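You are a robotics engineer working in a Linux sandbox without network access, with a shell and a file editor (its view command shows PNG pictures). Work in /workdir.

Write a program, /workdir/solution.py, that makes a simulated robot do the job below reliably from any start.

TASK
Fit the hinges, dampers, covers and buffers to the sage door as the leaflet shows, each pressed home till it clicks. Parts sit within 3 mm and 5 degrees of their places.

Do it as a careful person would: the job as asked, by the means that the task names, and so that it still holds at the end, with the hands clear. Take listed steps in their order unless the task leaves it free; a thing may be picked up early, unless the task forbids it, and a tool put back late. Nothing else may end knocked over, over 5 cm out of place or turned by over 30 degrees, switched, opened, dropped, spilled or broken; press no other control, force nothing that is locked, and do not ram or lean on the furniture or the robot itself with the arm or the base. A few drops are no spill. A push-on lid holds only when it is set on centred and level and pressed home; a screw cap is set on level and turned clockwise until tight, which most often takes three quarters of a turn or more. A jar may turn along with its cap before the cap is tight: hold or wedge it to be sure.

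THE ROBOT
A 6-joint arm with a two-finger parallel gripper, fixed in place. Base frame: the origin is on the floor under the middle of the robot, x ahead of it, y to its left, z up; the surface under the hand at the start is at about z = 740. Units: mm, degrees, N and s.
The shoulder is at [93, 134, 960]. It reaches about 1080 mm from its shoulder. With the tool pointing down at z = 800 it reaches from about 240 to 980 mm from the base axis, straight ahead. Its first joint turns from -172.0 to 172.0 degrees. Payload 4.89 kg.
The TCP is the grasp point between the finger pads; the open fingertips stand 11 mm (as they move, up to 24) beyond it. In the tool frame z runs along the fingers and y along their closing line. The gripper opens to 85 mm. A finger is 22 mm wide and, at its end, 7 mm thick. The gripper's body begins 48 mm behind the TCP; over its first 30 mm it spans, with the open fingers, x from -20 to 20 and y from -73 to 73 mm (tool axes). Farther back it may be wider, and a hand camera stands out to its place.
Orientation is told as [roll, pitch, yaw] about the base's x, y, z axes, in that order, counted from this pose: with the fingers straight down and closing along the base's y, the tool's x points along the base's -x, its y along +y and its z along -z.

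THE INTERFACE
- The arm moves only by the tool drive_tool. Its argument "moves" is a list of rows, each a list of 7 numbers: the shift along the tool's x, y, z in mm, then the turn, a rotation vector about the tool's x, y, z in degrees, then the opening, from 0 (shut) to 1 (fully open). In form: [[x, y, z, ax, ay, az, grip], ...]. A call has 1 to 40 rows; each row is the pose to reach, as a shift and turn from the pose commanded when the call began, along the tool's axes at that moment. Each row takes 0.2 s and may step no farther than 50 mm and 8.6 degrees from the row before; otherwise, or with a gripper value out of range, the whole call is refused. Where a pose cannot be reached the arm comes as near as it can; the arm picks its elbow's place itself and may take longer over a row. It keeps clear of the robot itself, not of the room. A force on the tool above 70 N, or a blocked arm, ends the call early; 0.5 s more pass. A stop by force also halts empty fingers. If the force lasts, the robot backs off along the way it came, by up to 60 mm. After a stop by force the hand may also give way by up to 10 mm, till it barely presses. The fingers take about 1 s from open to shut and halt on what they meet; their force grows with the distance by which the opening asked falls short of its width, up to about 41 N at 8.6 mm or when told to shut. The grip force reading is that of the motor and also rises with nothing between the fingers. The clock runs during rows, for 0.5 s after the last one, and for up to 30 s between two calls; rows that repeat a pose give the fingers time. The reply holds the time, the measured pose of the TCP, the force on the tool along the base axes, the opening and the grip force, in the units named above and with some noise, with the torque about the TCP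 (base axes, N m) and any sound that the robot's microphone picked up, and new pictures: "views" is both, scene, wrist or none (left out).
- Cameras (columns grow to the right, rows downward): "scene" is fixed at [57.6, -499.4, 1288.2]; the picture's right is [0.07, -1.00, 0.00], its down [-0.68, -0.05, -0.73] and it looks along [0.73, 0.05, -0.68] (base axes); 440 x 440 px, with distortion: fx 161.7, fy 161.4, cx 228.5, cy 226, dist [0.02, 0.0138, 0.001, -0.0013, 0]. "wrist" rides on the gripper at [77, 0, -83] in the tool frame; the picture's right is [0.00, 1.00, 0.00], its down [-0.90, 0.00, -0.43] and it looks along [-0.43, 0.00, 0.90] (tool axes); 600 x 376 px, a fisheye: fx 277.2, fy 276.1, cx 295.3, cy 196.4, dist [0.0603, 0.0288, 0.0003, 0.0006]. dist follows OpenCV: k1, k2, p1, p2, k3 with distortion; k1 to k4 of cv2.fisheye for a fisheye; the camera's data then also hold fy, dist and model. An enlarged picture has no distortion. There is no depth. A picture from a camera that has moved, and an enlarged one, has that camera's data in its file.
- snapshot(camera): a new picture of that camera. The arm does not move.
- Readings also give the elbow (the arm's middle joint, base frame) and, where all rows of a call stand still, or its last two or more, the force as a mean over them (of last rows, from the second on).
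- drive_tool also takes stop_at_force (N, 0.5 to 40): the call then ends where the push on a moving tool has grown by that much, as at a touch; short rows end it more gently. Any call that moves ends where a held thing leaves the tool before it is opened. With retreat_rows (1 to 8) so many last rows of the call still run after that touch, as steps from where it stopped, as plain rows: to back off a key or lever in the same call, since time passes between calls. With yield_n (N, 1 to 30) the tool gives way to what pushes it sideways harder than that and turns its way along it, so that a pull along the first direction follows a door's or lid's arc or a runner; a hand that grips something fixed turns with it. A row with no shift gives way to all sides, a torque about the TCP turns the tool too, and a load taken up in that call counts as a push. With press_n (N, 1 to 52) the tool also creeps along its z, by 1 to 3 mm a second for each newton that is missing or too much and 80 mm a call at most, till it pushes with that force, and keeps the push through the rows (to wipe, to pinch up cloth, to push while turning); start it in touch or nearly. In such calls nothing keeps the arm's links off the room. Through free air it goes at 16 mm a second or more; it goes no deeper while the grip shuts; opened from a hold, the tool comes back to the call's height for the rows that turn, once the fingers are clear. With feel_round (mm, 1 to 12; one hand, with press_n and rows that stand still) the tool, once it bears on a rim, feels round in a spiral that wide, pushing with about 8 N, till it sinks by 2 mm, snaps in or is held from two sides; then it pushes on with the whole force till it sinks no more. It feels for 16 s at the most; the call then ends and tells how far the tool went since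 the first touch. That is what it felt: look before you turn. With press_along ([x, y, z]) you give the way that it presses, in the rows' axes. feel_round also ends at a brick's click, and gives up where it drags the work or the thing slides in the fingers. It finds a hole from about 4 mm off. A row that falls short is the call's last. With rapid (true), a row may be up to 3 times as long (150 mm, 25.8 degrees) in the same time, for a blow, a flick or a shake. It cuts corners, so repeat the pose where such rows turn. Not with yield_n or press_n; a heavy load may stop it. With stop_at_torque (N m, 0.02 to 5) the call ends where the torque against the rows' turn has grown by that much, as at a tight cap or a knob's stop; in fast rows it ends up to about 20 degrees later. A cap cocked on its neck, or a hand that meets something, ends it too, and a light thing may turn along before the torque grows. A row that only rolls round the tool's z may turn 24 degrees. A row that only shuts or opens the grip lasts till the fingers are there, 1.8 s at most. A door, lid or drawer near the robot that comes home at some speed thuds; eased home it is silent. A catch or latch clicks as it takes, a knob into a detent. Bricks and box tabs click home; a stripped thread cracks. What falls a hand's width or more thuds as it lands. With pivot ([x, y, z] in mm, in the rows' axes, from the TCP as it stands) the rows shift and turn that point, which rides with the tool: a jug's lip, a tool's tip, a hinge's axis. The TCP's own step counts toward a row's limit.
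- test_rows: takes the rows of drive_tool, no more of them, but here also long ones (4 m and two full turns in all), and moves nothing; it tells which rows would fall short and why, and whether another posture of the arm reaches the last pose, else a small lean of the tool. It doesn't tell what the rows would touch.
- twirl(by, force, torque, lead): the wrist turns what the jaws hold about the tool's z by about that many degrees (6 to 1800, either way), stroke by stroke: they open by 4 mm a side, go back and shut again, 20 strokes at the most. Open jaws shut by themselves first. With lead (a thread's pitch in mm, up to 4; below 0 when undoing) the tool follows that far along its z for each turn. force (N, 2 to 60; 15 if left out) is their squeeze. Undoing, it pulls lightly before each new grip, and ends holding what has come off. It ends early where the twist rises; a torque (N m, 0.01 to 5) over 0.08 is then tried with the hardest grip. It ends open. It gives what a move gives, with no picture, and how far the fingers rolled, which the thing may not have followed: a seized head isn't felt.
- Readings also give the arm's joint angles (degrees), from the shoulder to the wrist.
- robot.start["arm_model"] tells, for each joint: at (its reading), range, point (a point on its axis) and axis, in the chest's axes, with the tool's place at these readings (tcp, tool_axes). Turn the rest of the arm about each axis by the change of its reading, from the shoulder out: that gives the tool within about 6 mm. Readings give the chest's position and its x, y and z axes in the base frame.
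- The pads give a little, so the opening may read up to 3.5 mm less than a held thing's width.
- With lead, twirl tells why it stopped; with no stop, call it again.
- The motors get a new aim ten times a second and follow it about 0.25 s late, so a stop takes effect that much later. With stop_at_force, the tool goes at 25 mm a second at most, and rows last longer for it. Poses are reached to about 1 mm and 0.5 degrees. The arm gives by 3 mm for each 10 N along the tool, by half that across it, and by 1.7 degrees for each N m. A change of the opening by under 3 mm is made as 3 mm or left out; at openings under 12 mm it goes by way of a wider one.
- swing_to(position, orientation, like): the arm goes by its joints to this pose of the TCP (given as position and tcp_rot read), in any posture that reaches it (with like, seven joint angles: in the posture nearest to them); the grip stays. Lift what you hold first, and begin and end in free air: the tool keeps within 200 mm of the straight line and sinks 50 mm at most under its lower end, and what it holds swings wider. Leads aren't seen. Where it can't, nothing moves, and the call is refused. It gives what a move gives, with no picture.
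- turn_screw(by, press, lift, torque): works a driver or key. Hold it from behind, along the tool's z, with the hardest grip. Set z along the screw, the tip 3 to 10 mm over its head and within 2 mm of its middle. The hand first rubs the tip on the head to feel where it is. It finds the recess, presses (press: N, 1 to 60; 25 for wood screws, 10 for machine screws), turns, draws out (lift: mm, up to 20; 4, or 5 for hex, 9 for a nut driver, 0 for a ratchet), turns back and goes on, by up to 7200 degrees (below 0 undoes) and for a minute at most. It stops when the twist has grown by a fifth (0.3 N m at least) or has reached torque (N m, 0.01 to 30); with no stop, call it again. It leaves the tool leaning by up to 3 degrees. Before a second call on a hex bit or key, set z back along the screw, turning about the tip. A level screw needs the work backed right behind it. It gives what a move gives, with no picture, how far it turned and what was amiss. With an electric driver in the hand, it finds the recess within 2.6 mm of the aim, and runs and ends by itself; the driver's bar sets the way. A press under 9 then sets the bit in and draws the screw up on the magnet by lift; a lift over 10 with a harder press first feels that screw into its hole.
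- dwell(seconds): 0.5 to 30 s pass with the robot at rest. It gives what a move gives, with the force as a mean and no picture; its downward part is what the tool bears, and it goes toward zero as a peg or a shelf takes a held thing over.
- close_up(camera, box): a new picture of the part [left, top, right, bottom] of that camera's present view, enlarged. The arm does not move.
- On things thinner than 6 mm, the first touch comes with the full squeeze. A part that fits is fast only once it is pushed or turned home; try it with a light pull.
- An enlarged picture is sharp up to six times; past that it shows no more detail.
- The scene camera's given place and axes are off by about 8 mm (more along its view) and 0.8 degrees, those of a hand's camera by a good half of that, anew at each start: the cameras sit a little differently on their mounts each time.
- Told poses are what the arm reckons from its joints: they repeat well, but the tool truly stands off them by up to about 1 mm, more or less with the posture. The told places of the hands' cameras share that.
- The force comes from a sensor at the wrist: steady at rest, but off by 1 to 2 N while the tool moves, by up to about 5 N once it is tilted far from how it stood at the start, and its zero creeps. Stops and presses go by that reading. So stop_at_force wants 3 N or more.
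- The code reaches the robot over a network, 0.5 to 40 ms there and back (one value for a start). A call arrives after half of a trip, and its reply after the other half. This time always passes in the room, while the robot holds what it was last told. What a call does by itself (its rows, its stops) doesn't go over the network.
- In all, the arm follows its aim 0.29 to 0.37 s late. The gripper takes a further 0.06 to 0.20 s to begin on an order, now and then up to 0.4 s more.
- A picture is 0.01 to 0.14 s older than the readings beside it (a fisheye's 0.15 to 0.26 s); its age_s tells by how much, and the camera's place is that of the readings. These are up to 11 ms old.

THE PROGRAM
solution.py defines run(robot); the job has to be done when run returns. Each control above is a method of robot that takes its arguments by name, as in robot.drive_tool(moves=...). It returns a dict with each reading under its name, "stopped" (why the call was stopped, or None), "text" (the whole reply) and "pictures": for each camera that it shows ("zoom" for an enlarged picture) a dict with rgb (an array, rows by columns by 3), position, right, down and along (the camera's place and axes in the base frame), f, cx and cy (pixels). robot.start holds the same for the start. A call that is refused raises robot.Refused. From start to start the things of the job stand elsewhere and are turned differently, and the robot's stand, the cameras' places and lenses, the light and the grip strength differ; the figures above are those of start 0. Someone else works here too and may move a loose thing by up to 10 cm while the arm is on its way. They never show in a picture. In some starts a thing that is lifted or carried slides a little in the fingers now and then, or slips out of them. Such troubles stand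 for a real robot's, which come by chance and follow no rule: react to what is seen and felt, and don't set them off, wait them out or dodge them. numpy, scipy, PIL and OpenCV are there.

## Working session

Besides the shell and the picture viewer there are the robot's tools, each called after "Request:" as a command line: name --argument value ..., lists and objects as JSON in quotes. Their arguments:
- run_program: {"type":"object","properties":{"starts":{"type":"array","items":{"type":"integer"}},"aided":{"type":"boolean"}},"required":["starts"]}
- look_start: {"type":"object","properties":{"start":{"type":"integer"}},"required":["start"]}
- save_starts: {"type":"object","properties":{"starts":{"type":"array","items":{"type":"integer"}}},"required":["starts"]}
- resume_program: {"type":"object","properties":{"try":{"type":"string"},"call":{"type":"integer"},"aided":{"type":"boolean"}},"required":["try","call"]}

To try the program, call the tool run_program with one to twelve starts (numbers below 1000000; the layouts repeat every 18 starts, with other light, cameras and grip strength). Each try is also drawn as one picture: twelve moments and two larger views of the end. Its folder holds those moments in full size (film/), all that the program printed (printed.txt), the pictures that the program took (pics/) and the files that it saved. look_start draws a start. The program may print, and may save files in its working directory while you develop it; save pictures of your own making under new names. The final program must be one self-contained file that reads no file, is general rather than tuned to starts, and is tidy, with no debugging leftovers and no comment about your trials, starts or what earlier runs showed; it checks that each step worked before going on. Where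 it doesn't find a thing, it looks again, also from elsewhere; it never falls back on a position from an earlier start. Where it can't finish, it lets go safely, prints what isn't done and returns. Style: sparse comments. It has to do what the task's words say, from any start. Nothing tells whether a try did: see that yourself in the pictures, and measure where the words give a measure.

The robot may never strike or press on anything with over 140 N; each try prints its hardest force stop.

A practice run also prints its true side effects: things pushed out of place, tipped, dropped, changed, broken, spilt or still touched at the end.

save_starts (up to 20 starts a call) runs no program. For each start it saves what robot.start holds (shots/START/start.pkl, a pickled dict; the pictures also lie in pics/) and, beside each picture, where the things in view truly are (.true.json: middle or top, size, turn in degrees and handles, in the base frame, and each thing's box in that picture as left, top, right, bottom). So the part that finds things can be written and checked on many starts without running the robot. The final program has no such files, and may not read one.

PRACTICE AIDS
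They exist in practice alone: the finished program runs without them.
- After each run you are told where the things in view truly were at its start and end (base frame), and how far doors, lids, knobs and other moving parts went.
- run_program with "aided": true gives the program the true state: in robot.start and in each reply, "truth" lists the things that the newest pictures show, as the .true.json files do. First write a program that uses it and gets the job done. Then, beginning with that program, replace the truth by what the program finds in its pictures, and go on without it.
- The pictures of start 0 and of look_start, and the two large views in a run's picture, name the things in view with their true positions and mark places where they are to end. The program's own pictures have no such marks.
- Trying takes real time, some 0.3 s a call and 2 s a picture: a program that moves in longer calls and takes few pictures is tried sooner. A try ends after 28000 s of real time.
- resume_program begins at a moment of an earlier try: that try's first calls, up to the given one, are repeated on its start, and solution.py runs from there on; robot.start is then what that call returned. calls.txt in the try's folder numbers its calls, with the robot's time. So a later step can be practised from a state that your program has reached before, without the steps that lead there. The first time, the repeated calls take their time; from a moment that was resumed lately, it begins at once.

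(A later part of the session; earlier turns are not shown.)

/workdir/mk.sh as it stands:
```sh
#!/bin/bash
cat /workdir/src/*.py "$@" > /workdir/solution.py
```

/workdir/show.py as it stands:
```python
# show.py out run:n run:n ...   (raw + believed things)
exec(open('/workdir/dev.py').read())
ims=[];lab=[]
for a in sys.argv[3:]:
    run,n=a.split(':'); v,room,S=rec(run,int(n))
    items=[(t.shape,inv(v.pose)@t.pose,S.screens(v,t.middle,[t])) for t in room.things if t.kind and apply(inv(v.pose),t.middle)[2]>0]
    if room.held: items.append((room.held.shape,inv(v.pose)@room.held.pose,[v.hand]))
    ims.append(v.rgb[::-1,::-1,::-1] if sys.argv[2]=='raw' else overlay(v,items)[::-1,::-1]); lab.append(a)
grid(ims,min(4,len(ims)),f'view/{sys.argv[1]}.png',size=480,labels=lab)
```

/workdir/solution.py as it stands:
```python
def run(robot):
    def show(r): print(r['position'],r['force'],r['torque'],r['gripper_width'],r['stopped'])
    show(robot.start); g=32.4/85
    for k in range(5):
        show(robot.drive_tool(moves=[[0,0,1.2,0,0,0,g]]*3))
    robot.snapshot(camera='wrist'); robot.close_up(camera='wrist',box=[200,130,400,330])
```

View /workdir/view/a.png

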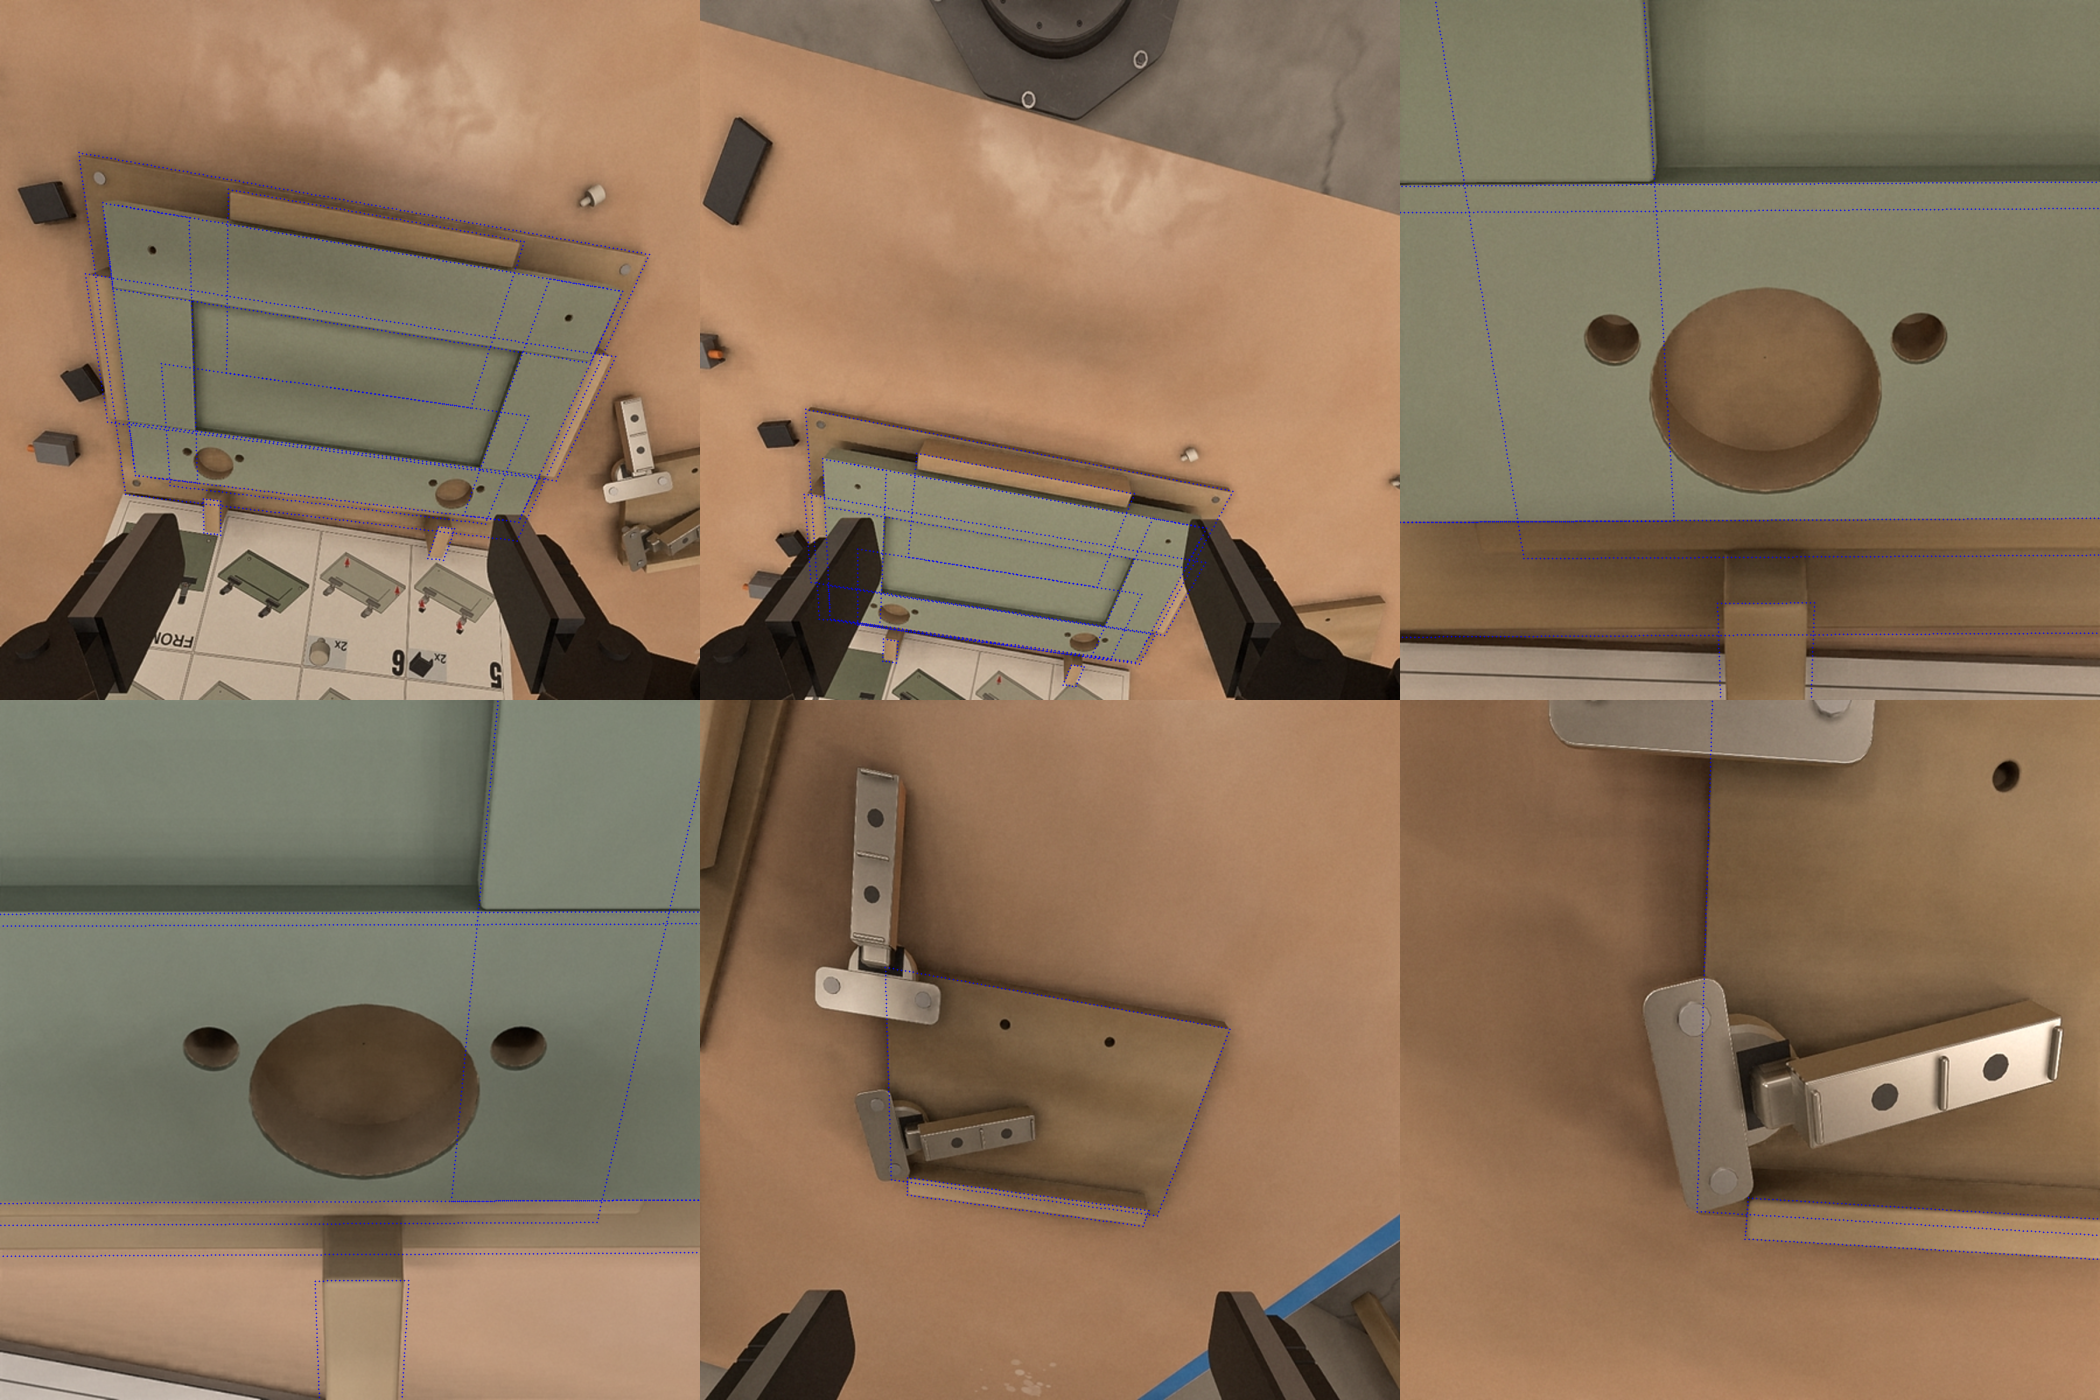

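```bash
cd /workdir && ./mk.sh x_log.py && python3 -c "import solution"
```

```text
(no output)
```

Request:
run_program --starts '[0,1,2,3,4,5,6,8,9,10,11,12]' --aided true

```text
start 0: the program ran to its end; ended at 540 s after 335 calls; force stops 0; side effects: none; picture: runs/024_start0/film.png
truly, at the start (base frame, mm): press-in hinge middle [836.0, -239.0, 770.0], turned -173.0 degrees; press-in hinge middle [607.0, -245.0, 753.0], turned -128.0 degrees; cup cover middle [425.0, -800.0, 744.0], turned 3.0 degrees; cup cover middle [329.0, -900.0, 744.0], turned -58.0 degrees; hinge damper middle [416.0, -456.0, 750.0], turned 142.0 degrees; hinge damper middle [244.0, -741.0, 750.0], turned -126.0 degrees; arm cover middle [317.0, -409.0, 745.0], turned -160.0 degrees; arm cover middle [235.0, -640.0, 745.0], turned 102.0 degrees; door buffer middle [496.0, -373.0, 746.0], turned 26.0 degrees; door buffer middle [784.0, -405.0, 746.0], turned 91.0 degrees
truly, at the end (base frame, mm): press-in hinge middle [715.0, -560.0, 793.0], turned -135.0 degrees; press-in hinge middle [559.0, -716.0, 793.0], turned -135.0 degrees; cup cover middle [686.0, -531.0, 790.0], turned -135.0 degrees; cup cover middle [530.0, -687.0, 790.0], turned -134.0 degrees; hinge damper middle [556.0, -713.0, 811.0], turned -135.0 degrees; hinge damper middle [712.0, -557.0, 811.0], turned -135.0 degrees; arm cover middle [582.0, -738.0, 806.0], turned 45.0 degrees; arm cover middle [737.0, -583.0, 806.0], turned -135.0 degrees; door buffer middle [389.0, -602.0, 787.0], turned 114.0 degrees; door buffer middle [601.0, -390.0, 787.0], turned 29.0 degrees; bored sage door middle [555.0, -556.0, 776.0], turned -135.0 degrees
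.   -0.24 -0.    0.3   0.  ]
[ 472.2 c293 v58]   in hand [-0.58 -0.22 -0.03  0.01 -0.23  0.05] 0.88 free [-0.48 -0.3  -0.09  0.01 -0.4   0.37] 0.66
[ 472.2 c293 v58]   fit BUFFER_HOLE [ 1.51 -0.8   0.   -0.   -0.    0.  ] 0.83
[ 477.9 c297 v58]   touch 4.5 lat [ 0.33 -0.29] True
[ 479.8 c298 v58]   push 6 [ 0.05 -0.71  0.8 ] F [-1.4 -2.5  1.5] w 12.5
[ 481.5 c299 v58]   push 16 [ 0.12 -0.78 -1.4 ] F [-1.55 -1.74 12.16] w 12.5
[ 483.1 c300 v58]    heard  snap
[ 483.1 c300 v58]   push 23 [ 0.4  -0.64 -2.7 ] F [-1.78 -1.88 20.69] w 12.5
[ 486.2 c303 v59]   fit BUFFER [ 0.95  0.11  0.18 -0.02  0.06 -0.01] 0.94
[ 486.2 c303 v59] ===== right buffer
[ 486.2 c303 v59] pick buffer [ -86.3 -171.1  -39.8] cost 162 w 12.3 open 32 lean 10/80 [-20.25   0.    15.81]
[ 491.8 c306 v60]   fit BUFFER [ 0. -0. -0.  0.  0.  0.] 0.0
right buffer: the buffer isn't where it was
[ 493.2 c307 v60] inspect [ -86.3 -171.1  -38. ]
[ 495.9 c309 v61]   identify [-138.4  -94.2  -38. ] 305 32 -1.14 -> None 0.55 0.2s
[ 495.9 c309 v61]   identify [-138.4 -258.   -38. ] 154 9 0.17 -> ('buffer', array([-137.1, -258.4,  -39.8]), array([ 1., -0.,  0.])) 0.89 0.4s
[ 495.9 c309 v61] pick buffer [-137.1 -258.4  -39.8] cost 153 w 12.3 open 32 lean 10/80 [-20.25   0.    15.81]
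[ 499.9 c311 v62]   fit BUFFER [ 0.   -0.05 -0.62  0.94 -0.    0.  ] 0.92
[ 504.9 c314 v62]   touch -0.12 lat [-0.3  -0.23] True
[ 504.9 c314 v62]   fit BUFFER [-0.   -0.01 -0.25  0.04 -0.   -0.  ] 0.92
[ 508.9 c317 v62]   picked True width 12.1 40.4 [-0.23  0.   -0.02 -0.    0.    0.  ]
[ 514.3 c319 v63]   in hand [-2.35 -0.17 -0.07  0.01 -0.44  0.05] 0.66 free [-1.01 -0.18 -1.81  0.01 -1.43  0.18] 0.89
[ 514.3 c319 v63]   fit BUFFER_HOLE [ 1.98  0.8  -0.   -0.    0.    0.  ] 1.0
[ 520.0 c323 v63]   touch 3.55 lat [0.15 0.39] True
[ 521.8 c324 v63]   push 6 [-0.49 -1.38  3.45] F [2.1 1.7 6.1] w 12.1
[ 523.7 c325 v63]   push 6 [0.07 1.03 3.65] F [-0.8 -0.2  6.5] w 12.1
[ 525.5 c326 v63]   push 6 [-1.12 -1.73  2.65] F [2.7 3.4 6.3] w 12.1
[ 527.4 c327 v63]   push 6 [-0.27 -1.87  3.45] F [3.5 2.6 7.3] w 12.1
[ 529.3 c328 v63]   push 6 [-0.13 -1.87  3.55] F [-1.5  0.2  5.8] w 12.1
[ 530.5 c329 v63]   push 6 [-2.18 -1.81  2.85] F [-0.22  0.3   4.34] w 12.1
[ 532.2 c330 v63]   push 16 [-1.83 -1.45 -2.55] F [0.44 0.63 7.65] w 12.1
[ 533.8 c331 v63]    heard  snap
[ 533.8 c331 v63]   push 23 [-1.62 -1.24 -3.75] F [ 1.69 -1.32 19.62] w 12.1
[ 537.4 c334 v64]   fit BUFFER [ 0.6  -0.52  0.14  0.11  0.04  0.02] 0.84
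all parts are fitted

start 1: the program ran to its end; ended at 546 s after 312 calls; force stops 0; side effects: none; picture: runs/024_start1/film.png
truly, at the start (base frame, mm): press-in hinge middle [265.0, 871.0, 762.0], turned -27.0 degrees; press-in hinge middle [153.0, 603.0, 753.0], turned 20.0 degrees; cup cover middle [710.0, 358.0, 744.0], turned -52.0 degrees; cup cover middle [915.0, 293.0, 744.0], turned 34.0 degrees; hinge damper middle [594.0, 169.0, 750.0], turned -23.0 degrees; hinge damper middle [767.0, 253.0, 750.0], turned -44.0 degrees; arm cover middle [810.0, 395.0, 745.0], turned -99.0 degrees; arm cover middle [764.0, 189.0, 745.0], turned -42.0 degrees; door buffer middle [304.0, 460.0, 748.0], turned -134.0 degrees
truly, at the end (base frame, mm): press-in hinge middle [645.0, 488.0, 793.0], turned -45.0 degrees; press-in hinge middle [489.0, 644.0, 793.0], turned -45.0 degrees; cup cover middle [710.0, 358.0, 744.0], turned -52.0 degrees; cup cover middle [460.0, 615.0, 790.0], turned -45.0 degrees; hinge damper middle [642.0, 485.0, 811.0], turned -45.0 degrees; hinge damper middle [487.0, 641.0, 811.0], turned -45.0 degrees; arm cover middle [667.0, 511.0, 806.0], turned 135.0 degrees; arm cover middle [512.0, 667.0, 806.0], turned 135.0 degrees; door buffer middle [530.0, 318.0, 787.0], turned 0.0 degrees; door buffer middle [319.0, 531.0, 787.0], turned 55.0 degrees; bored sage door middle [485.0, 484.0, 776.0], turned -45.0 degrees; hinge leaflet middle [697.0, 720.0, 873.0], turned -31.0 degrees
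60 v60]   fit BUFFER [ 0.   -0.14 -0.03 -0.98 -0.   -0.  ] 0.93
[ 463.4 c263 v60]   touch -0.09 lat [ 0.25 -0.27] True
[ 463.4 c263 v60]   fit BUFFER [-0.   -0.01 -0.23 -0.07 -0.   -0.  ] 0.93
[ 467.4 c266 v60]   picked True width 12.4 40.7 [ 0.07  0.   -0.21  0.   -0.3   0.  ]
[ 473.4 c268 v61]   in hand [-0.75 -0.06 -0.03  0.   -0.23  0.01] 0.88 free [-0.36 -0.07 -0.52  0.   -0.18  0.01] 0.88
[ 473.4 c268 v61]   fit BUFFER_HOLE [ 1.34 -0.13  0.    0.    0.    0.  ] 1.0
[ 478.5 c271 v61]   touch 0.38 lat [-0.1   0.39] True
[ 480.2 c272 v61]    heard  snap
[ 480.2 c272 v61]   push 16 [-0.45  0.18 -1.22] F [ 0.88  0.88 12.38] w 12.4
[ 483.3 c275 v62]   fit BUFFER [ 1.27  0.07  0.33 -0.15  0.17  0.01] 0.95
[ 483.3 c275 v62] ===== right buffer
[ 483.3 c275 v62] pick buffer [-216.2   94.6  -39.8] cost 132 w 12.3 open 21 lean 0/0 [-20.15  -5.79   9.99]
[ 489.1 c277 v63]   fit BUFFER [ 0.    1.86 -0.34  9.15  0.    0.  ] 0.74
[ 489.1 c277 v63]   picked False width 21.6 0.1 False
[ 489.1 c277 v63] pick buffer [-214.5   93.7  -39.8] cost 122 w 12.3 open 32 lean 0/0 [-20.15  -5.79   9.99]
[ 492.1 c279 v64]   fit BUFFER [-0.    0.02  0.21  5.33  0.    0.  ] 0.9
[ 497.5 c282 v64]   touch 0.14 lat [-0.12 -0.27] True
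[ 497.5 c282 v64]   fit BUFFER [-0.    0.01 -0.    0.62 -0.    0.  ] 0.86
[ 501.7 c285 v64]   picked True width 14.4 41.1 [ 0.32 -0.   -0.03  0.    0.4   0.  ]
[ 501.7 c285 v64] set down [-8.8  5.8 20.3]
[ 509.8 c289 v64]   touch -0.29 lat [-0.03  0.68] True
[ 512.3 c291 v64] inspect [-0.4  1.1  2. ]
[ 515.2 c293 v65]   identify [2.1 0.4 2. ] 124 8 0.36 -> ('buffer', array([2.1, 1.2, 0.2]), array([ 1.,  0., -0.])) 1.04 0.4s
[ 515.2 c293 v65] pick buffer [2.1 1.2 0.2] cost 146 w 12.3 open 32 lean 10/80 [-20.25   0.    15.81]
[ 518.4 c295 v66]   fit BUFFER [ 0.   -0.09 -0.07  0.86 -0.   -0.  ] 0.9
[ 523.5 c298 v66]   touch 0.18 lat [-0.04 -0.17] True
[ 523.5 c298 v66]   fit BUFFER [ 0.    0.   -0.01  0.05 -0.   -0.  ] 0.9
[ 527.5 c301 v66]   picked True width 12.4 41.1 [-0.07  0.   -0.56  0.    0.2   0.  ]
[ 532.8 c303 v67]   in hand [-0.24 -0.04 -0.    0.    0.01  0.03] 1.0 free [-0.33 -0.02 -0.02  0.01  0.6   0.39] 0.95
[ 532.8 c303 v67]   fit BUFFER_HOLE [-0.48 -0.41  0.    0.   -0.    0.  ] 1.0
[ 538.8 c307 v67]   touch 0.82 lat [0.86 0.04] True
[ 540.4 c308 v67]    heard  snap
[ 540.4 c308 v67]   push 16 [ 0.93  0.11 -0.68] F [ 2.1  -0.2  12.51] w 12.0
[ 543.6 c311 v68]   fit BUFFER [ 1.09 -0.13  0.29 -0.07  0.18 -0.01] 0.93
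not fitted: right cup cover

start 2: the program ran to its end; ended at 443 s after 279 calls; force stops 0; side effects: none; picture: runs/024_start2/film.png
truly, at the start (base frame, mm): press-in hinge middle [792.0, 553.0, 754.0], turned -100.0 degrees; press-in hinge middle [867.0, 424.0, 753.0], turned -28.0 degrees; cup cover middle [633.0, -303.0, 744.0], turned -152.0 degrees; cup cover middle [853.0, -315.0, 744.0], turned 23.0 degrees; hinge damper middle [540.0, -86.0, 750.0], turned -179.0 degrees; hinge damper middle [788.0, -168.0, 750.0], turned -38.0 degrees; arm cover middle [539.0, -161.0, 745.0], turned -125.0 degrees; arm cover middle [621.0, -211.0, 745.0], turned -6.0 degrees; door buffer middle [600.0, 396.0, 746.0], turned -60.0 degrees; door buffer middle [640.0, 461.0, 746.0], turned -139.0 degrees
truly, at the end (base frame, mm): press-in hinge middle [850.0, -10.0, 793.0], turned -90.0 degrees; press-in hinge middle [851.0, 210.0, 793.0], turned -90.0 degrees; cup cover middle [810.0, 210.0, 790.0], turned -90.0 degrees; cup cover middle [809.0, -10.0, 790.0], turned -90.0 degrees; hinge damper middle [847.0, 210.0, 811.0], turned -90.0 degrees; hinge damper middle [846.0, -10.0, 811.0], turned -91.0 degrees; arm cover middle [882.0, -10.0, 806.0], turned -91.0 degrees; arm cover middle [883.0, 210.0, 806.0], turned 89.0 degrees; door buffer middle [650.0, 251.0, 787.0], turned 65.0 degrees; door buffer middle [649.0, -49.0, 787.0], turned -59.0 degrees; bored sage door middle [735.0, 101.0, 776.0], turned -90.0 degrees; hinge leaflet middle [1006.0, 45.0, 873.0], turned -92.0 degrees
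1
[ 366.2 c233 v51] ===== left buffer
[ 366.2 c233 v51] pick buffer [-296.5 -134.8  -39.8] cost 154 w 12.3 open 32 lean 10/80 [-20.25   0.    15.81]
[ 370.2 c235 v52]   fit BUFFER [ 0.   -0.27  0.51 -0.02  0.   -0.  ] 0.86
[ 375.1 c238 v52]   touch 0.18 lat [ 0.59 -0.48] True
[ 375.1 c238 v52]   fit BUFFER [ 0.   -0.   -0.02 -0.    0.   -0.  ] 0.86
[ 378.9 c241 v52]   picked True width 12.0 30.8 [-0.13  0.   -0.14  0.    0.    0.  ]
[ 384.6 c243 v53]   in hand [-0.83  0.25 -0.04 -0.01 -0.32 -0.06] 0.91 free [-0.32  0.23 -0.54 -0.01 -0.84 -0.42] 0.91
[ 384.6 c243 v53]   fit BUFFER_HOLE [ 0.58 -0.4   0.    0.    0.    0.  ] 1.0
[ 389.4 c246 v53]   touch 1.42 lat [-0.84  0.29] True
[ 391.0 c247 v53]    heard  snap
[ 391.0 c247 v53]   push 16 [-0.94  0.19 -0.28] F [ 3.92  2.44 13.65] w 12.0
[ 393.8 c250 v54]   fit BUFFER [ 1.2  -0.11  0.35  0.    0.18  0.  ] 0.95
[ 393.8 c250 v54] ===== right buffer
[ 393.8 c250 v54] pick buffer [-361.5  -94.4  -39.8] cost 156 w 12.3 open 32 lean 10/80 [-20.25   0.    15.81]
[ 397.3 c252 v55]   fit BUFFER [ 0.   -0.27 -0.1  -0.2  -0.   -0.  ] 1.0
[ 402.2 c255 v55]   touch 0.11 lat [0.35 0.54] True
[ 402.2 c255 v55]   fit BUFFER [-0.   -0.   -0.08 -0.02 -0.   -0.  ] 1.0
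[ 406.1 c258 v55]   picked True width 12.0 30.3 [-0.7   0.    0.03 -0.   -0.4   0.  ]
[ 412.4 c260 v56]   in hand [ 0.13  0.32 -0.   -0.01 -0.14 -0.07] 0.98 free [ 0.35  0.29 -0.04 -0.01 -1.03 -0.41] 0.98
[ 412.4 c260 v56]   fit BUFFER_HOLE [-2.35 -1.18  0.   -0.    0.   -0.  ] 0.83
[ 417.9 c264 v56]   touch 6.81 lat [-0.02 -0.46] True
[ 419.7 c265 v56]   push 6 [ 0.08 -0.76  5.51] F [ 2.2 -2.4  3.4] w 12.0
[ 421.5 c266 v56]   push 6 [ 0.08 -0.66  4.61] F [ 5.4 -4.   3.2] w 12.0
[ 423.3 c267 v56]   push 6 [ 0.08 -0.86  4.21] F [ 7.1 -5.8  3.7] w 12.0
[ 425.1 c268 v56]   push 6 [-0.02 -0.46  3.91] F [ 3.8 -5.5  4. ] w 12.0
[ 426.9 c269 v56]   push 6 [-0.12 -0.76  3.61] F [11.6 -5.5  6.3] w 12.0
[ 428.7 c270 v56]   push 6 [-0.02 -0.96  2.81] F [13.  -8.2  6.2] w 12.0
[ 430.5 c271 v56]   push 6 [-0.12 -0.86  2.31] F [16.8 -6.8  6.4] w 12.0
[ 432.3 c272 v56]   push 6 [-0.12 -0.56  1.81] F [12.1 -9.2  6.5] w 12.0
[ 434.1 c273 v56]   push 6 [-0.32 -0.76  1.71] F [14.5 -9.8  6.3] w 12.0
[ 435.6 c274 v56]   push 16 [-0.12 -0.86  1.21] F [ 15.75 -10.15  13.68] w 12.0
[ 437.2 c275 v56]    heard  snap
[ 437.2 c275 v56]   push 23 [ 0.28 -0.36  0.41] F [ 17.18 -10.27  20.3 ] w 12.0
[ 440.7 c278 v57]   fit BUFFER [ 0.26 -0.03  0.13 -0.08  0.08 -0.05] 0.9
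all parts are fitted

start 3: the program ran to its end; ended at 425 s after 254 calls; force stops 0; side effects: none; picture: runs/024_start3/film.png
truly, at the start (base frame, mm): press-in hinge middle [831.0, 642.0, 770.0], turned -69.0 degrees; press-in hinge middle [748.0, 451.0, 755.0], turned 84.0 degrees; cup cover middle [835.0, -155.0, 744.0], turned -160.0 degrees; cup cover middle [730.0, -118.0, 744.0], turned -6.0 degrees; hinge damper middle [503.0, -274.0, 750.0], turned -81.0 degrees; hinge damper middle [638.0, -168.0, 750.0], turned 15.0 degrees; arm cover middle [643.0, -233.0, 745.0], turned -90.0 degrees
truly, at the end (base frame, mm): press-in hinge middle [801.0, 90.0, 793.0], turned -90.0 degrees; press-in hinge middle [801.0, 310.0, 793.0], turned -90.0 degrees; cup cover middle [760.0, 310.0, 790.0], turned -90.0 degrees; cup cover middle [760.0, 90.0, 790.0], turned -90.0 degrees; hinge damper middle [797.0, 90.0, 811.0], turned -90.0 degrees; hinge damper middle [797.0, 310.0, 811.0], turned -90.0 degrees; arm cover middle [833.0, 310.0, 806.0], turned 90.0 degrees; arm cover middle [833.0, 90.0, 806.0], turned 90.0 degrees; door buffer middle [600.0, 351.0, 787.0], turned 73.0 degrees; door buffer middle [600.0, 51.0, 787.0], turned -53.0 degrees; bored sage door middle [685.0, 200.0, 776.0], turned -90.0 degrees
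.92
[ 339.4 c204 v44]   picked True width 23.7 44.8 [-0.44  0.    0.02  0.    0.2   0.  ]
[ 345.9 c207 v45]   in hand [ 1.29 -0.39  0.05 -0.04  0.44  0.14] 0.97 free [ 1.17 -0.39  0.24 -0.04  0.49  0.23] 0.97
[ 345.9 c207 v45]   fit HINGE [ 0.16  0.22 -0.    0.    0.   -0.05] 0.67
[ 351.3 c210 v45]   touch 1.18 lat [-0.04 -0.26] True
[ 353.0 c211 v45]   push 16 [-0.24  0.34  0.38] F [-2.55 -0.04 12.79] w 23.7
[ 354.7 c212 v45]    heard  snap
[ 354.7 c212 v45]   push 23 [-0.14  0.14 -0.42] F [-5.07 -0.25 20.87] w 23.7
[ 358.6 c215 v46]   fit ARM_COVER [-0.23  0.69  0.61  0.05 -0.11  0.01] 0.91
[ 358.6 c215 v46] ===== left buffer
[ 358.6 c215 v46] pick buffer [-275.1 -248.2  -39.8] cost 154 w 12.3 open 32 lean 10/80 [-20.25   0.    15.81]
[ 362.5 c217 v47]   fit BUFFER [ 0.   -0.   -0.09 -1.85 -0.    0.  ] 0.86
[ 367.6 c220 v47]   touch -0.06 lat [-0.38  0.19] True
[ 367.6 c220 v47]   fit BUFFER [ 0.    0.01 -0.2  -0.09 -0.    0.  ] 0.86
[ 371.7 c223 v47]   picked True width 12.0 44.6 [-0.92  0.   -0.47  0.    0.1   0.  ]
[ 376.9 c225 v48]   in hand [ 0.48 -0.18  0.01  0.   -0.03  0.05] 0.89 free [ 0.49 -0.18  0.18  0.   -0.68 -0.  ] 0.9
[ 376.9 c225 v48]   fit BUFFER_HOLE [0.81 0.69 0.   0.   0.   0.  ] 1.0
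[ 383.3 c229 v48]   touch 1.49 lat [-0.4   0.04] True
[ 385.0 c230 v48]   push 16 [-0.5  -0.06  0.99] F [ 1.85  0.62 13.08] w 12.0
[ 386.7 c231 v48]    heard  snap
[ 386.7 c231 v48]   push 23 [-1.    0.04  0.09] F [ 2.42  1.3  20.31] w 12.0
[ 389.9 c234 v49]   fit BUFFER [ 0.77 -0.19  0.26  0.06  0.12  0.01] 0.88
[ 389.9 c234 v49] ===== right buffer
[ 389.9 c234 v49] pick buffer [-366.3  -79.   -39.8] cost 150 w 12.3 open 32 lean 10/80 [-20.25   0.    15.81]
[ 394.0 c236 v50]   fit BUFFER [-0.    0.36  0.02  2.24 -0.    0.  ] 1.0
[ 399.2 c239 v50]   touch -0.09 lat [-0.25  0.13] True
[ 399.2 c239 v50]   fit BUFFER [-0.   -0.   -0.22  0.16 -0.   -0.  ] 1.0
[ 403.3 c242 v50]   picked True width 12.3 44.9 [-0.23  0.   -0.57  0.   -0.1   0.  ]
[ 409.7 c244 v51]   in hand [ 0.67 -0.22  0.02  0.    0.06  0.05] 0.94 free [ 0.57 -0.21  0.24  0.01 -0.29  0.17] 0.94
[ 409.7 c244 v51]   fit BUFFER_HOLE [-0.7  -0.03  0.    0.   -0.    0.  ] 1.0
[ 415.5 c248 v51]   touch 6.03 lat [0.23 0.03] True
[ 417.4 c249 v51]   push 6 [-0.47 -0.07  1.33] F [ 2.7 -1.8  4. ] w 12.3
[ 419.1 c250 v51]    heard  snap
[ 419.1 c250 v51]   push 16 [0.13 0.13 0.13] F [ 4.14 -1.1  11.89] w 12.3
[ 422.2 c253 v52]   fit BUFFER [ 0.8  -0.02  0.19 -0.04  0.09 -0.01] 0.89
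all parts are fitted

start 4: the program ran to its end; ended at 420 s after 257 calls; force stops 0; side effects: none; picture: runs/024_start4/film.png
truly, at the start (base frame, mm): press-in hinge middle [822.0, 578.0, 756.0], turned -177.0 degrees; press-in hinge middle [516.0, 499.0, 753.0], turned 54.0 degrees; cup cover middle [681.0, -190.0, 744.0], turned -73.0 degrees; cup cover middle [612.0, -325.0, 744.0], turned 1.0 degrees; hinge damper middle [427.0, 4.0, 750.0], turned 111.0 degrees; hinge damper middle [841.0, -161.0, 750.0], turned 41.0 degrees; arm cover middle [506.0, 76.0, 745.0], turned 3.0 degrees; arm cover middle [754.0, -339.0, 745.0], turned 144.0 degrees; door buffer middle [761.0, 402.0, 746.0], turned 68.0 degrees; door buffer middle [493.0, 356.0, 746.0], turned -169.0 degrees; bored sage door middle [685.0, 150.0, 776.0], turned -90.0 degrees
truly, at the end (base frame, mm): press-in hinge middle [800.0, 41.0, 793.0], turned -90.0 degrees; press-in hinge middle [800.0, 261.0, 793.0], turned -90.0 degrees; cup cover middle [759.0, 261.0, 790.0], turned -90.0 degrees; cup cover middle [759.0, 41.0, 790.0], turned -90.0 degrees; hinge damper middle [796.0, 41.0, 811.0], turned -90.0 degrees; hinge damper middle [796.0, 261.0, 811.0], turned -90.0 degrees; arm cover middle [832.0, 41.0, 806.0], turned -90.0 degrees; arm cover middle [832.0, 261.0, 806.0], turned -90.0 degrees; door buffer middle [599.0, 1.0, 787.0], turned -38.0 degrees; door buffer middle [599.0, 301.0, 787.0], turned 65.0 degrees; bored sage door middle [684.0, 151.0, 776.0], turned -90.0 degrees; hinge leaflet middle [985.0, 248.0, 873.0], turned -91.0 degrees
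 0.45  0.   -0.1   0.  ]
[ 338.2 c207 v47]   in hand [-0.06 -0.18 -0.    0.01  0.15 -0.05] 1.0 free [ 0.21 -0.21 -0.36 -0.    0.52 -0.05] 0.98
[ 338.2 c207 v47]   fit HINGE [-0.05  0.08 -0.    0.    0.    0.12] 0.65
[ 344.8 c211 v47]   touch 1.22 lat [0.19 0.43] True
[ 346.4 c212 v47]   push 16 [0.29 0.73 0.42] F [-3.42 -0.44 13.08] w 23.7
[ 348.0 c213 v47]    heard  snap
[ 348.0 c213 v47]   push 23 [ 0.19  0.63 -0.28] F [-5.97  0.   21.47] w 23.7
[ 351.4 c216 v48]   fit ARM_COVER [-0.27  0.22  0.43  0.   -0.09 -0.02] 0.91
[ 351.4 c216 v48] ===== left buffer
[ 351.4 c216 v48] pick buffer [-206.1 -191.9  -39.8] cost 153 w 12.3 open 32 lean 10/80 [-20.25   0.    15.81]
[ 355.2 c218 v49]   fit BUFFER [ 0.   -0.19 -0.14 -0.33 -0.   -0.  ] 1.0
[ 360.3 c221 v49]   touch -0.12 lat [0.08 0.53] True
[ 360.3 c221 v49]   fit BUFFER [-0.    0.   -0.24 -0.02 -0.   -0.  ] 1.0
[ 364.2 c224 v49]   picked True width 12.0 34.3 [-0.68  0.   -0.25 -0.    0.    0.  ]
[ 369.8 c226 v50]   in hand [-0.07 -0.09 -0.01  0.   -0.13 -0.  ] 0.97 free [ 0.12 -0.12 -0.16 -0.   -0.51 -0.19] 0.98
[ 369.8 c226 v50]   fit BUFFER_HOLE [ 1.06 -0.07  0.    0.    0.    0.  ] 0.88
[ 375.3 c230 v50]   touch 6.77 lat [ 0.1 -0.5] True
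[ 377.1 c231 v50]   push 6 [-0.4  -0.6   2.17] F [ 1.5 -0.4  1.8] w 12.0
[ 379.0 c232 v50]   push 6 [-0.5  -1.1   0.97] F [ 3.2 -1.9  4.6] w 12.0
[ 380.6 c233 v50]    heard  snap
[ 380.6 c233 v50]   push 16 [-0.4  -0.8   0.07] F [ 3.88 -1.24 12.54] w 12.0
[ 383.9 c236 v51]   fit BUFFER [ 1.06 -0.96  0.25  0.08  0.06 -0.01] 0.94
[ 383.9 c236 v51] ===== right buffer
[ 383.9 c236 v51] pick buffer [-251.6   76.4  -39.8] cost 168 w 12.3 open 21 lean 10/80 [-20.25   0.    15.81]
[ 389.9 c239 v52]   fit BUFFER [ 0.    0.06  0.27 -0.81 -0.    0.  ] 0.99
[ 395.0 c242 v52]   touch 0.25 lat [-0.48 -0.1 ] True
[ 395.0 c242 v52]   fit BUFFER [ 0.   -0.    0.03 -0.04 -0.    0.  ] 0.99
[ 398.7 c245 v52]   picked True width 12.0 33.7 [ 0.69  0.   -0.27  0.    0.2  -0.  ]
[ 405.1 c247 v53]   in hand [ 0.5  -0.09  0.02  0.01  0.05  0.06] 1.0 free [ 0.19 -0.05  0.6   0.01 -0.52  0.29] 1.0
[ 405.1 c247 v53]   fit BUFFER_HOLE [-0.89 -0.04  0.    0.   -0.    0.  ] 0.96
[ 410.7 c251 v53]   touch 6.92 lat [0.31 0.39] True
[ 412.5 c252 v53]   push 6 [-0.39 -0.71  1.72] F [2.2 0.3 3.6] w 12.0
[ 414.1 c253 v53]    heard  snap
[ 414.1 c253 v53]   push 16 [ 0.21 -0.21  0.42] F [ 3.46  0.71 11.15] w 12.0
[ 417.5 c256 v54]   fit BUFFER [ 1.02 -0.08  0.2   0.01  0.05 -0.03] 0.89
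all parts are fitted

start 5: the program ran to its end; ended at 589 s after 355 calls; force stops 0; side effects: none; picture: runs/024_start5/film.png
truly, at the start (base frame, mm): press-in hinge middle [893.0, 456.0, 770.0], turned 124.0 degrees; press-in hinge middle [615.0, 419.0, 753.0], turned 6.0 degrees; cup cover middle [505.0, 7.0, 744.0], turned 132.0 degrees; cup cover middle [566.0, -94.0, 744.0], turned -127.0 degrees; hinge damper middle [813.0, -170.0, 750.0], turned 0.0 degrees; hinge damper middle [815.0, -240.0, 750.0], turned 141.0 degrees; arm cover middle [721.0, -133.0, 745.0], turned 75.0 degrees; arm cover middle [669.0, -236.0, 745.0], turned 53.0 degrees; door buffer middle [708.0, 461.0, 746.0], turned -109.0 degrees; door buffer middle [743.0, 607.0, 746.0], turned 155.0 degrees
truly, at the end (base frame, mm): press-in hinge middle [901.0, -10.0, 793.0], turned -90.0 degrees; press-in hinge middle [901.0, 210.0, 793.0], turned -90.0 degrees; cup cover middle [860.0, -9.0, 790.0], turned -90.0 degrees; cup cover middle [860.0, 211.0, 790.0], turned -90.0 degrees; hinge damper middle [897.0, 210.0, 811.0], turned -91.0 degrees; hinge damper middle [888.0, -141.0, 750.0], turned -159.0 degrees; arm cover middle [933.0, -10.0, 806.0], turned 90.0 degrees; arm cover middle [933.0, 210.0, 806.0], turned 90.0 degrees; door buffer middle [700.0, -49.0, 787.0], turned -69.0 degrees; door buffer middle [701.0, 251.0, 787.0], turned 95.0 degrees; bored sage door middle [785.0, 101.0, 776.0], turned -90.0 degrees; hinge leaflet middle [1085.0, 3.0, 873.0], turned -80.0 degrees
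 503.8 c304 v62]   fit ARM_COVER [ 0.   -0.04  0.02 -0.   -0.    0.02] 0.84
[ 508.1 c307 v62]   picked True width 23.6 29.1 [-0.26  0.    0.01 -0.   -0.1   0.  ]
[ 510.6 c309 v63]   in hand [ 0.73  0.43  0.04 -0.01  0.32  0.1 ] 0.99 free [ 0.56  0.42  0.28 -0.01  0.25  0.23] 0.99
[ 510.6 c309 v63]   fit HINGE [-0.12  0.22 -0.    0.   -0.    0.14] 0.72
[ 516.2 c312 v63]   touch 1.21 lat [-0.25  0.19] True
[ 517.9 c313 v63]   push 16 [-0.05  0.19  0.71] F [-1.88  1.55 12.32] w 23.6
[ 519.6 c314 v63]    heard  snap
[ 519.6 c314 v63]   push 23 [ 0.15 -0.11 -0.29] F [-5.43  1.64 20.91] w 23.6
[ 523.4 c317 v64]   fit ARM_COVER [-0.05 -0.42  0.45 -0.01  0.03  0.11] 0.75
[ 523.4 c317 v64] ===== left buffer
[ 523.4 c317 v64] pick buffer [-506.9  -41.2  -39.8] cost 158 w 12.3 open 32 lean 10/80 [-20.25   0.    15.81]
[ 527.5 c319 v65]   fit BUFFER [-0.    0.1   0.14  1.35 -0.   -0.  ] 1.0
[ 532.9 c322 v65]   touch 0.28 lat [-0.28  0.14] True
[ 532.9 c322 v65]   fit BUFFER [-0.    0.    0.06  0.08 -0.   -0.  ] 1.0
[ 537.0 c325 v65]   picked True width 12.0 28.6 [-0.4  0.   0.   0.   0.1  0. ]
[ 543.2 c327 v66]   in hand [ 0.18  0.41  0.   -0.01 -0.08 -0.11] 0.94 free [ 0.27  0.37 -0.03 -0.02 -0.38 -0.44] 0.93
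[ 543.2 c327 v66]   fit BUFFER_HOLE [ 2.31  0.27  0.    0.   -0.    0.  ] 0.92
[ 549.4 c331 v66]   touch 1.53 lat [-0.22  0.09] True
[ 551.0 c332 v66]    heard  snap
[ 551.0 c332 v66]   push 16 [-0.62  0.29  0.33] F [ 0.9  -3.28 13.22] w 12.0
[ 554.4 c335 v67]   fit BUFFER [ 0.21 -0.47  0.08  0.17  0.06  0.01] 0.84
[ 554.4 c335 v67] ===== right buffer
[ 554.4 c335 v67] pick buffer [-360.4  -77.1  -39.8] cost 151 w 12.3 open 32 lean 10/80 [-20.25   0.    15.81]
[ 558.1 c337 v68]   fit BUFFER [-0.    0.18 -0.2   0.03 -0.   -0.  ] 0.98
[ 563.4 c340 v68]   touch 0.11 lat [0.27 0.32] True
[ 563.4 c340 v68]   fit BUFFER [-0.    0.   -0.07 -0.   -0.   -0.  ] 0.98
[ 567.2 c343 v68]   picked True width 12.4 28.8 [-0.25  0.   -0.15  0.    0.4   0.  ]
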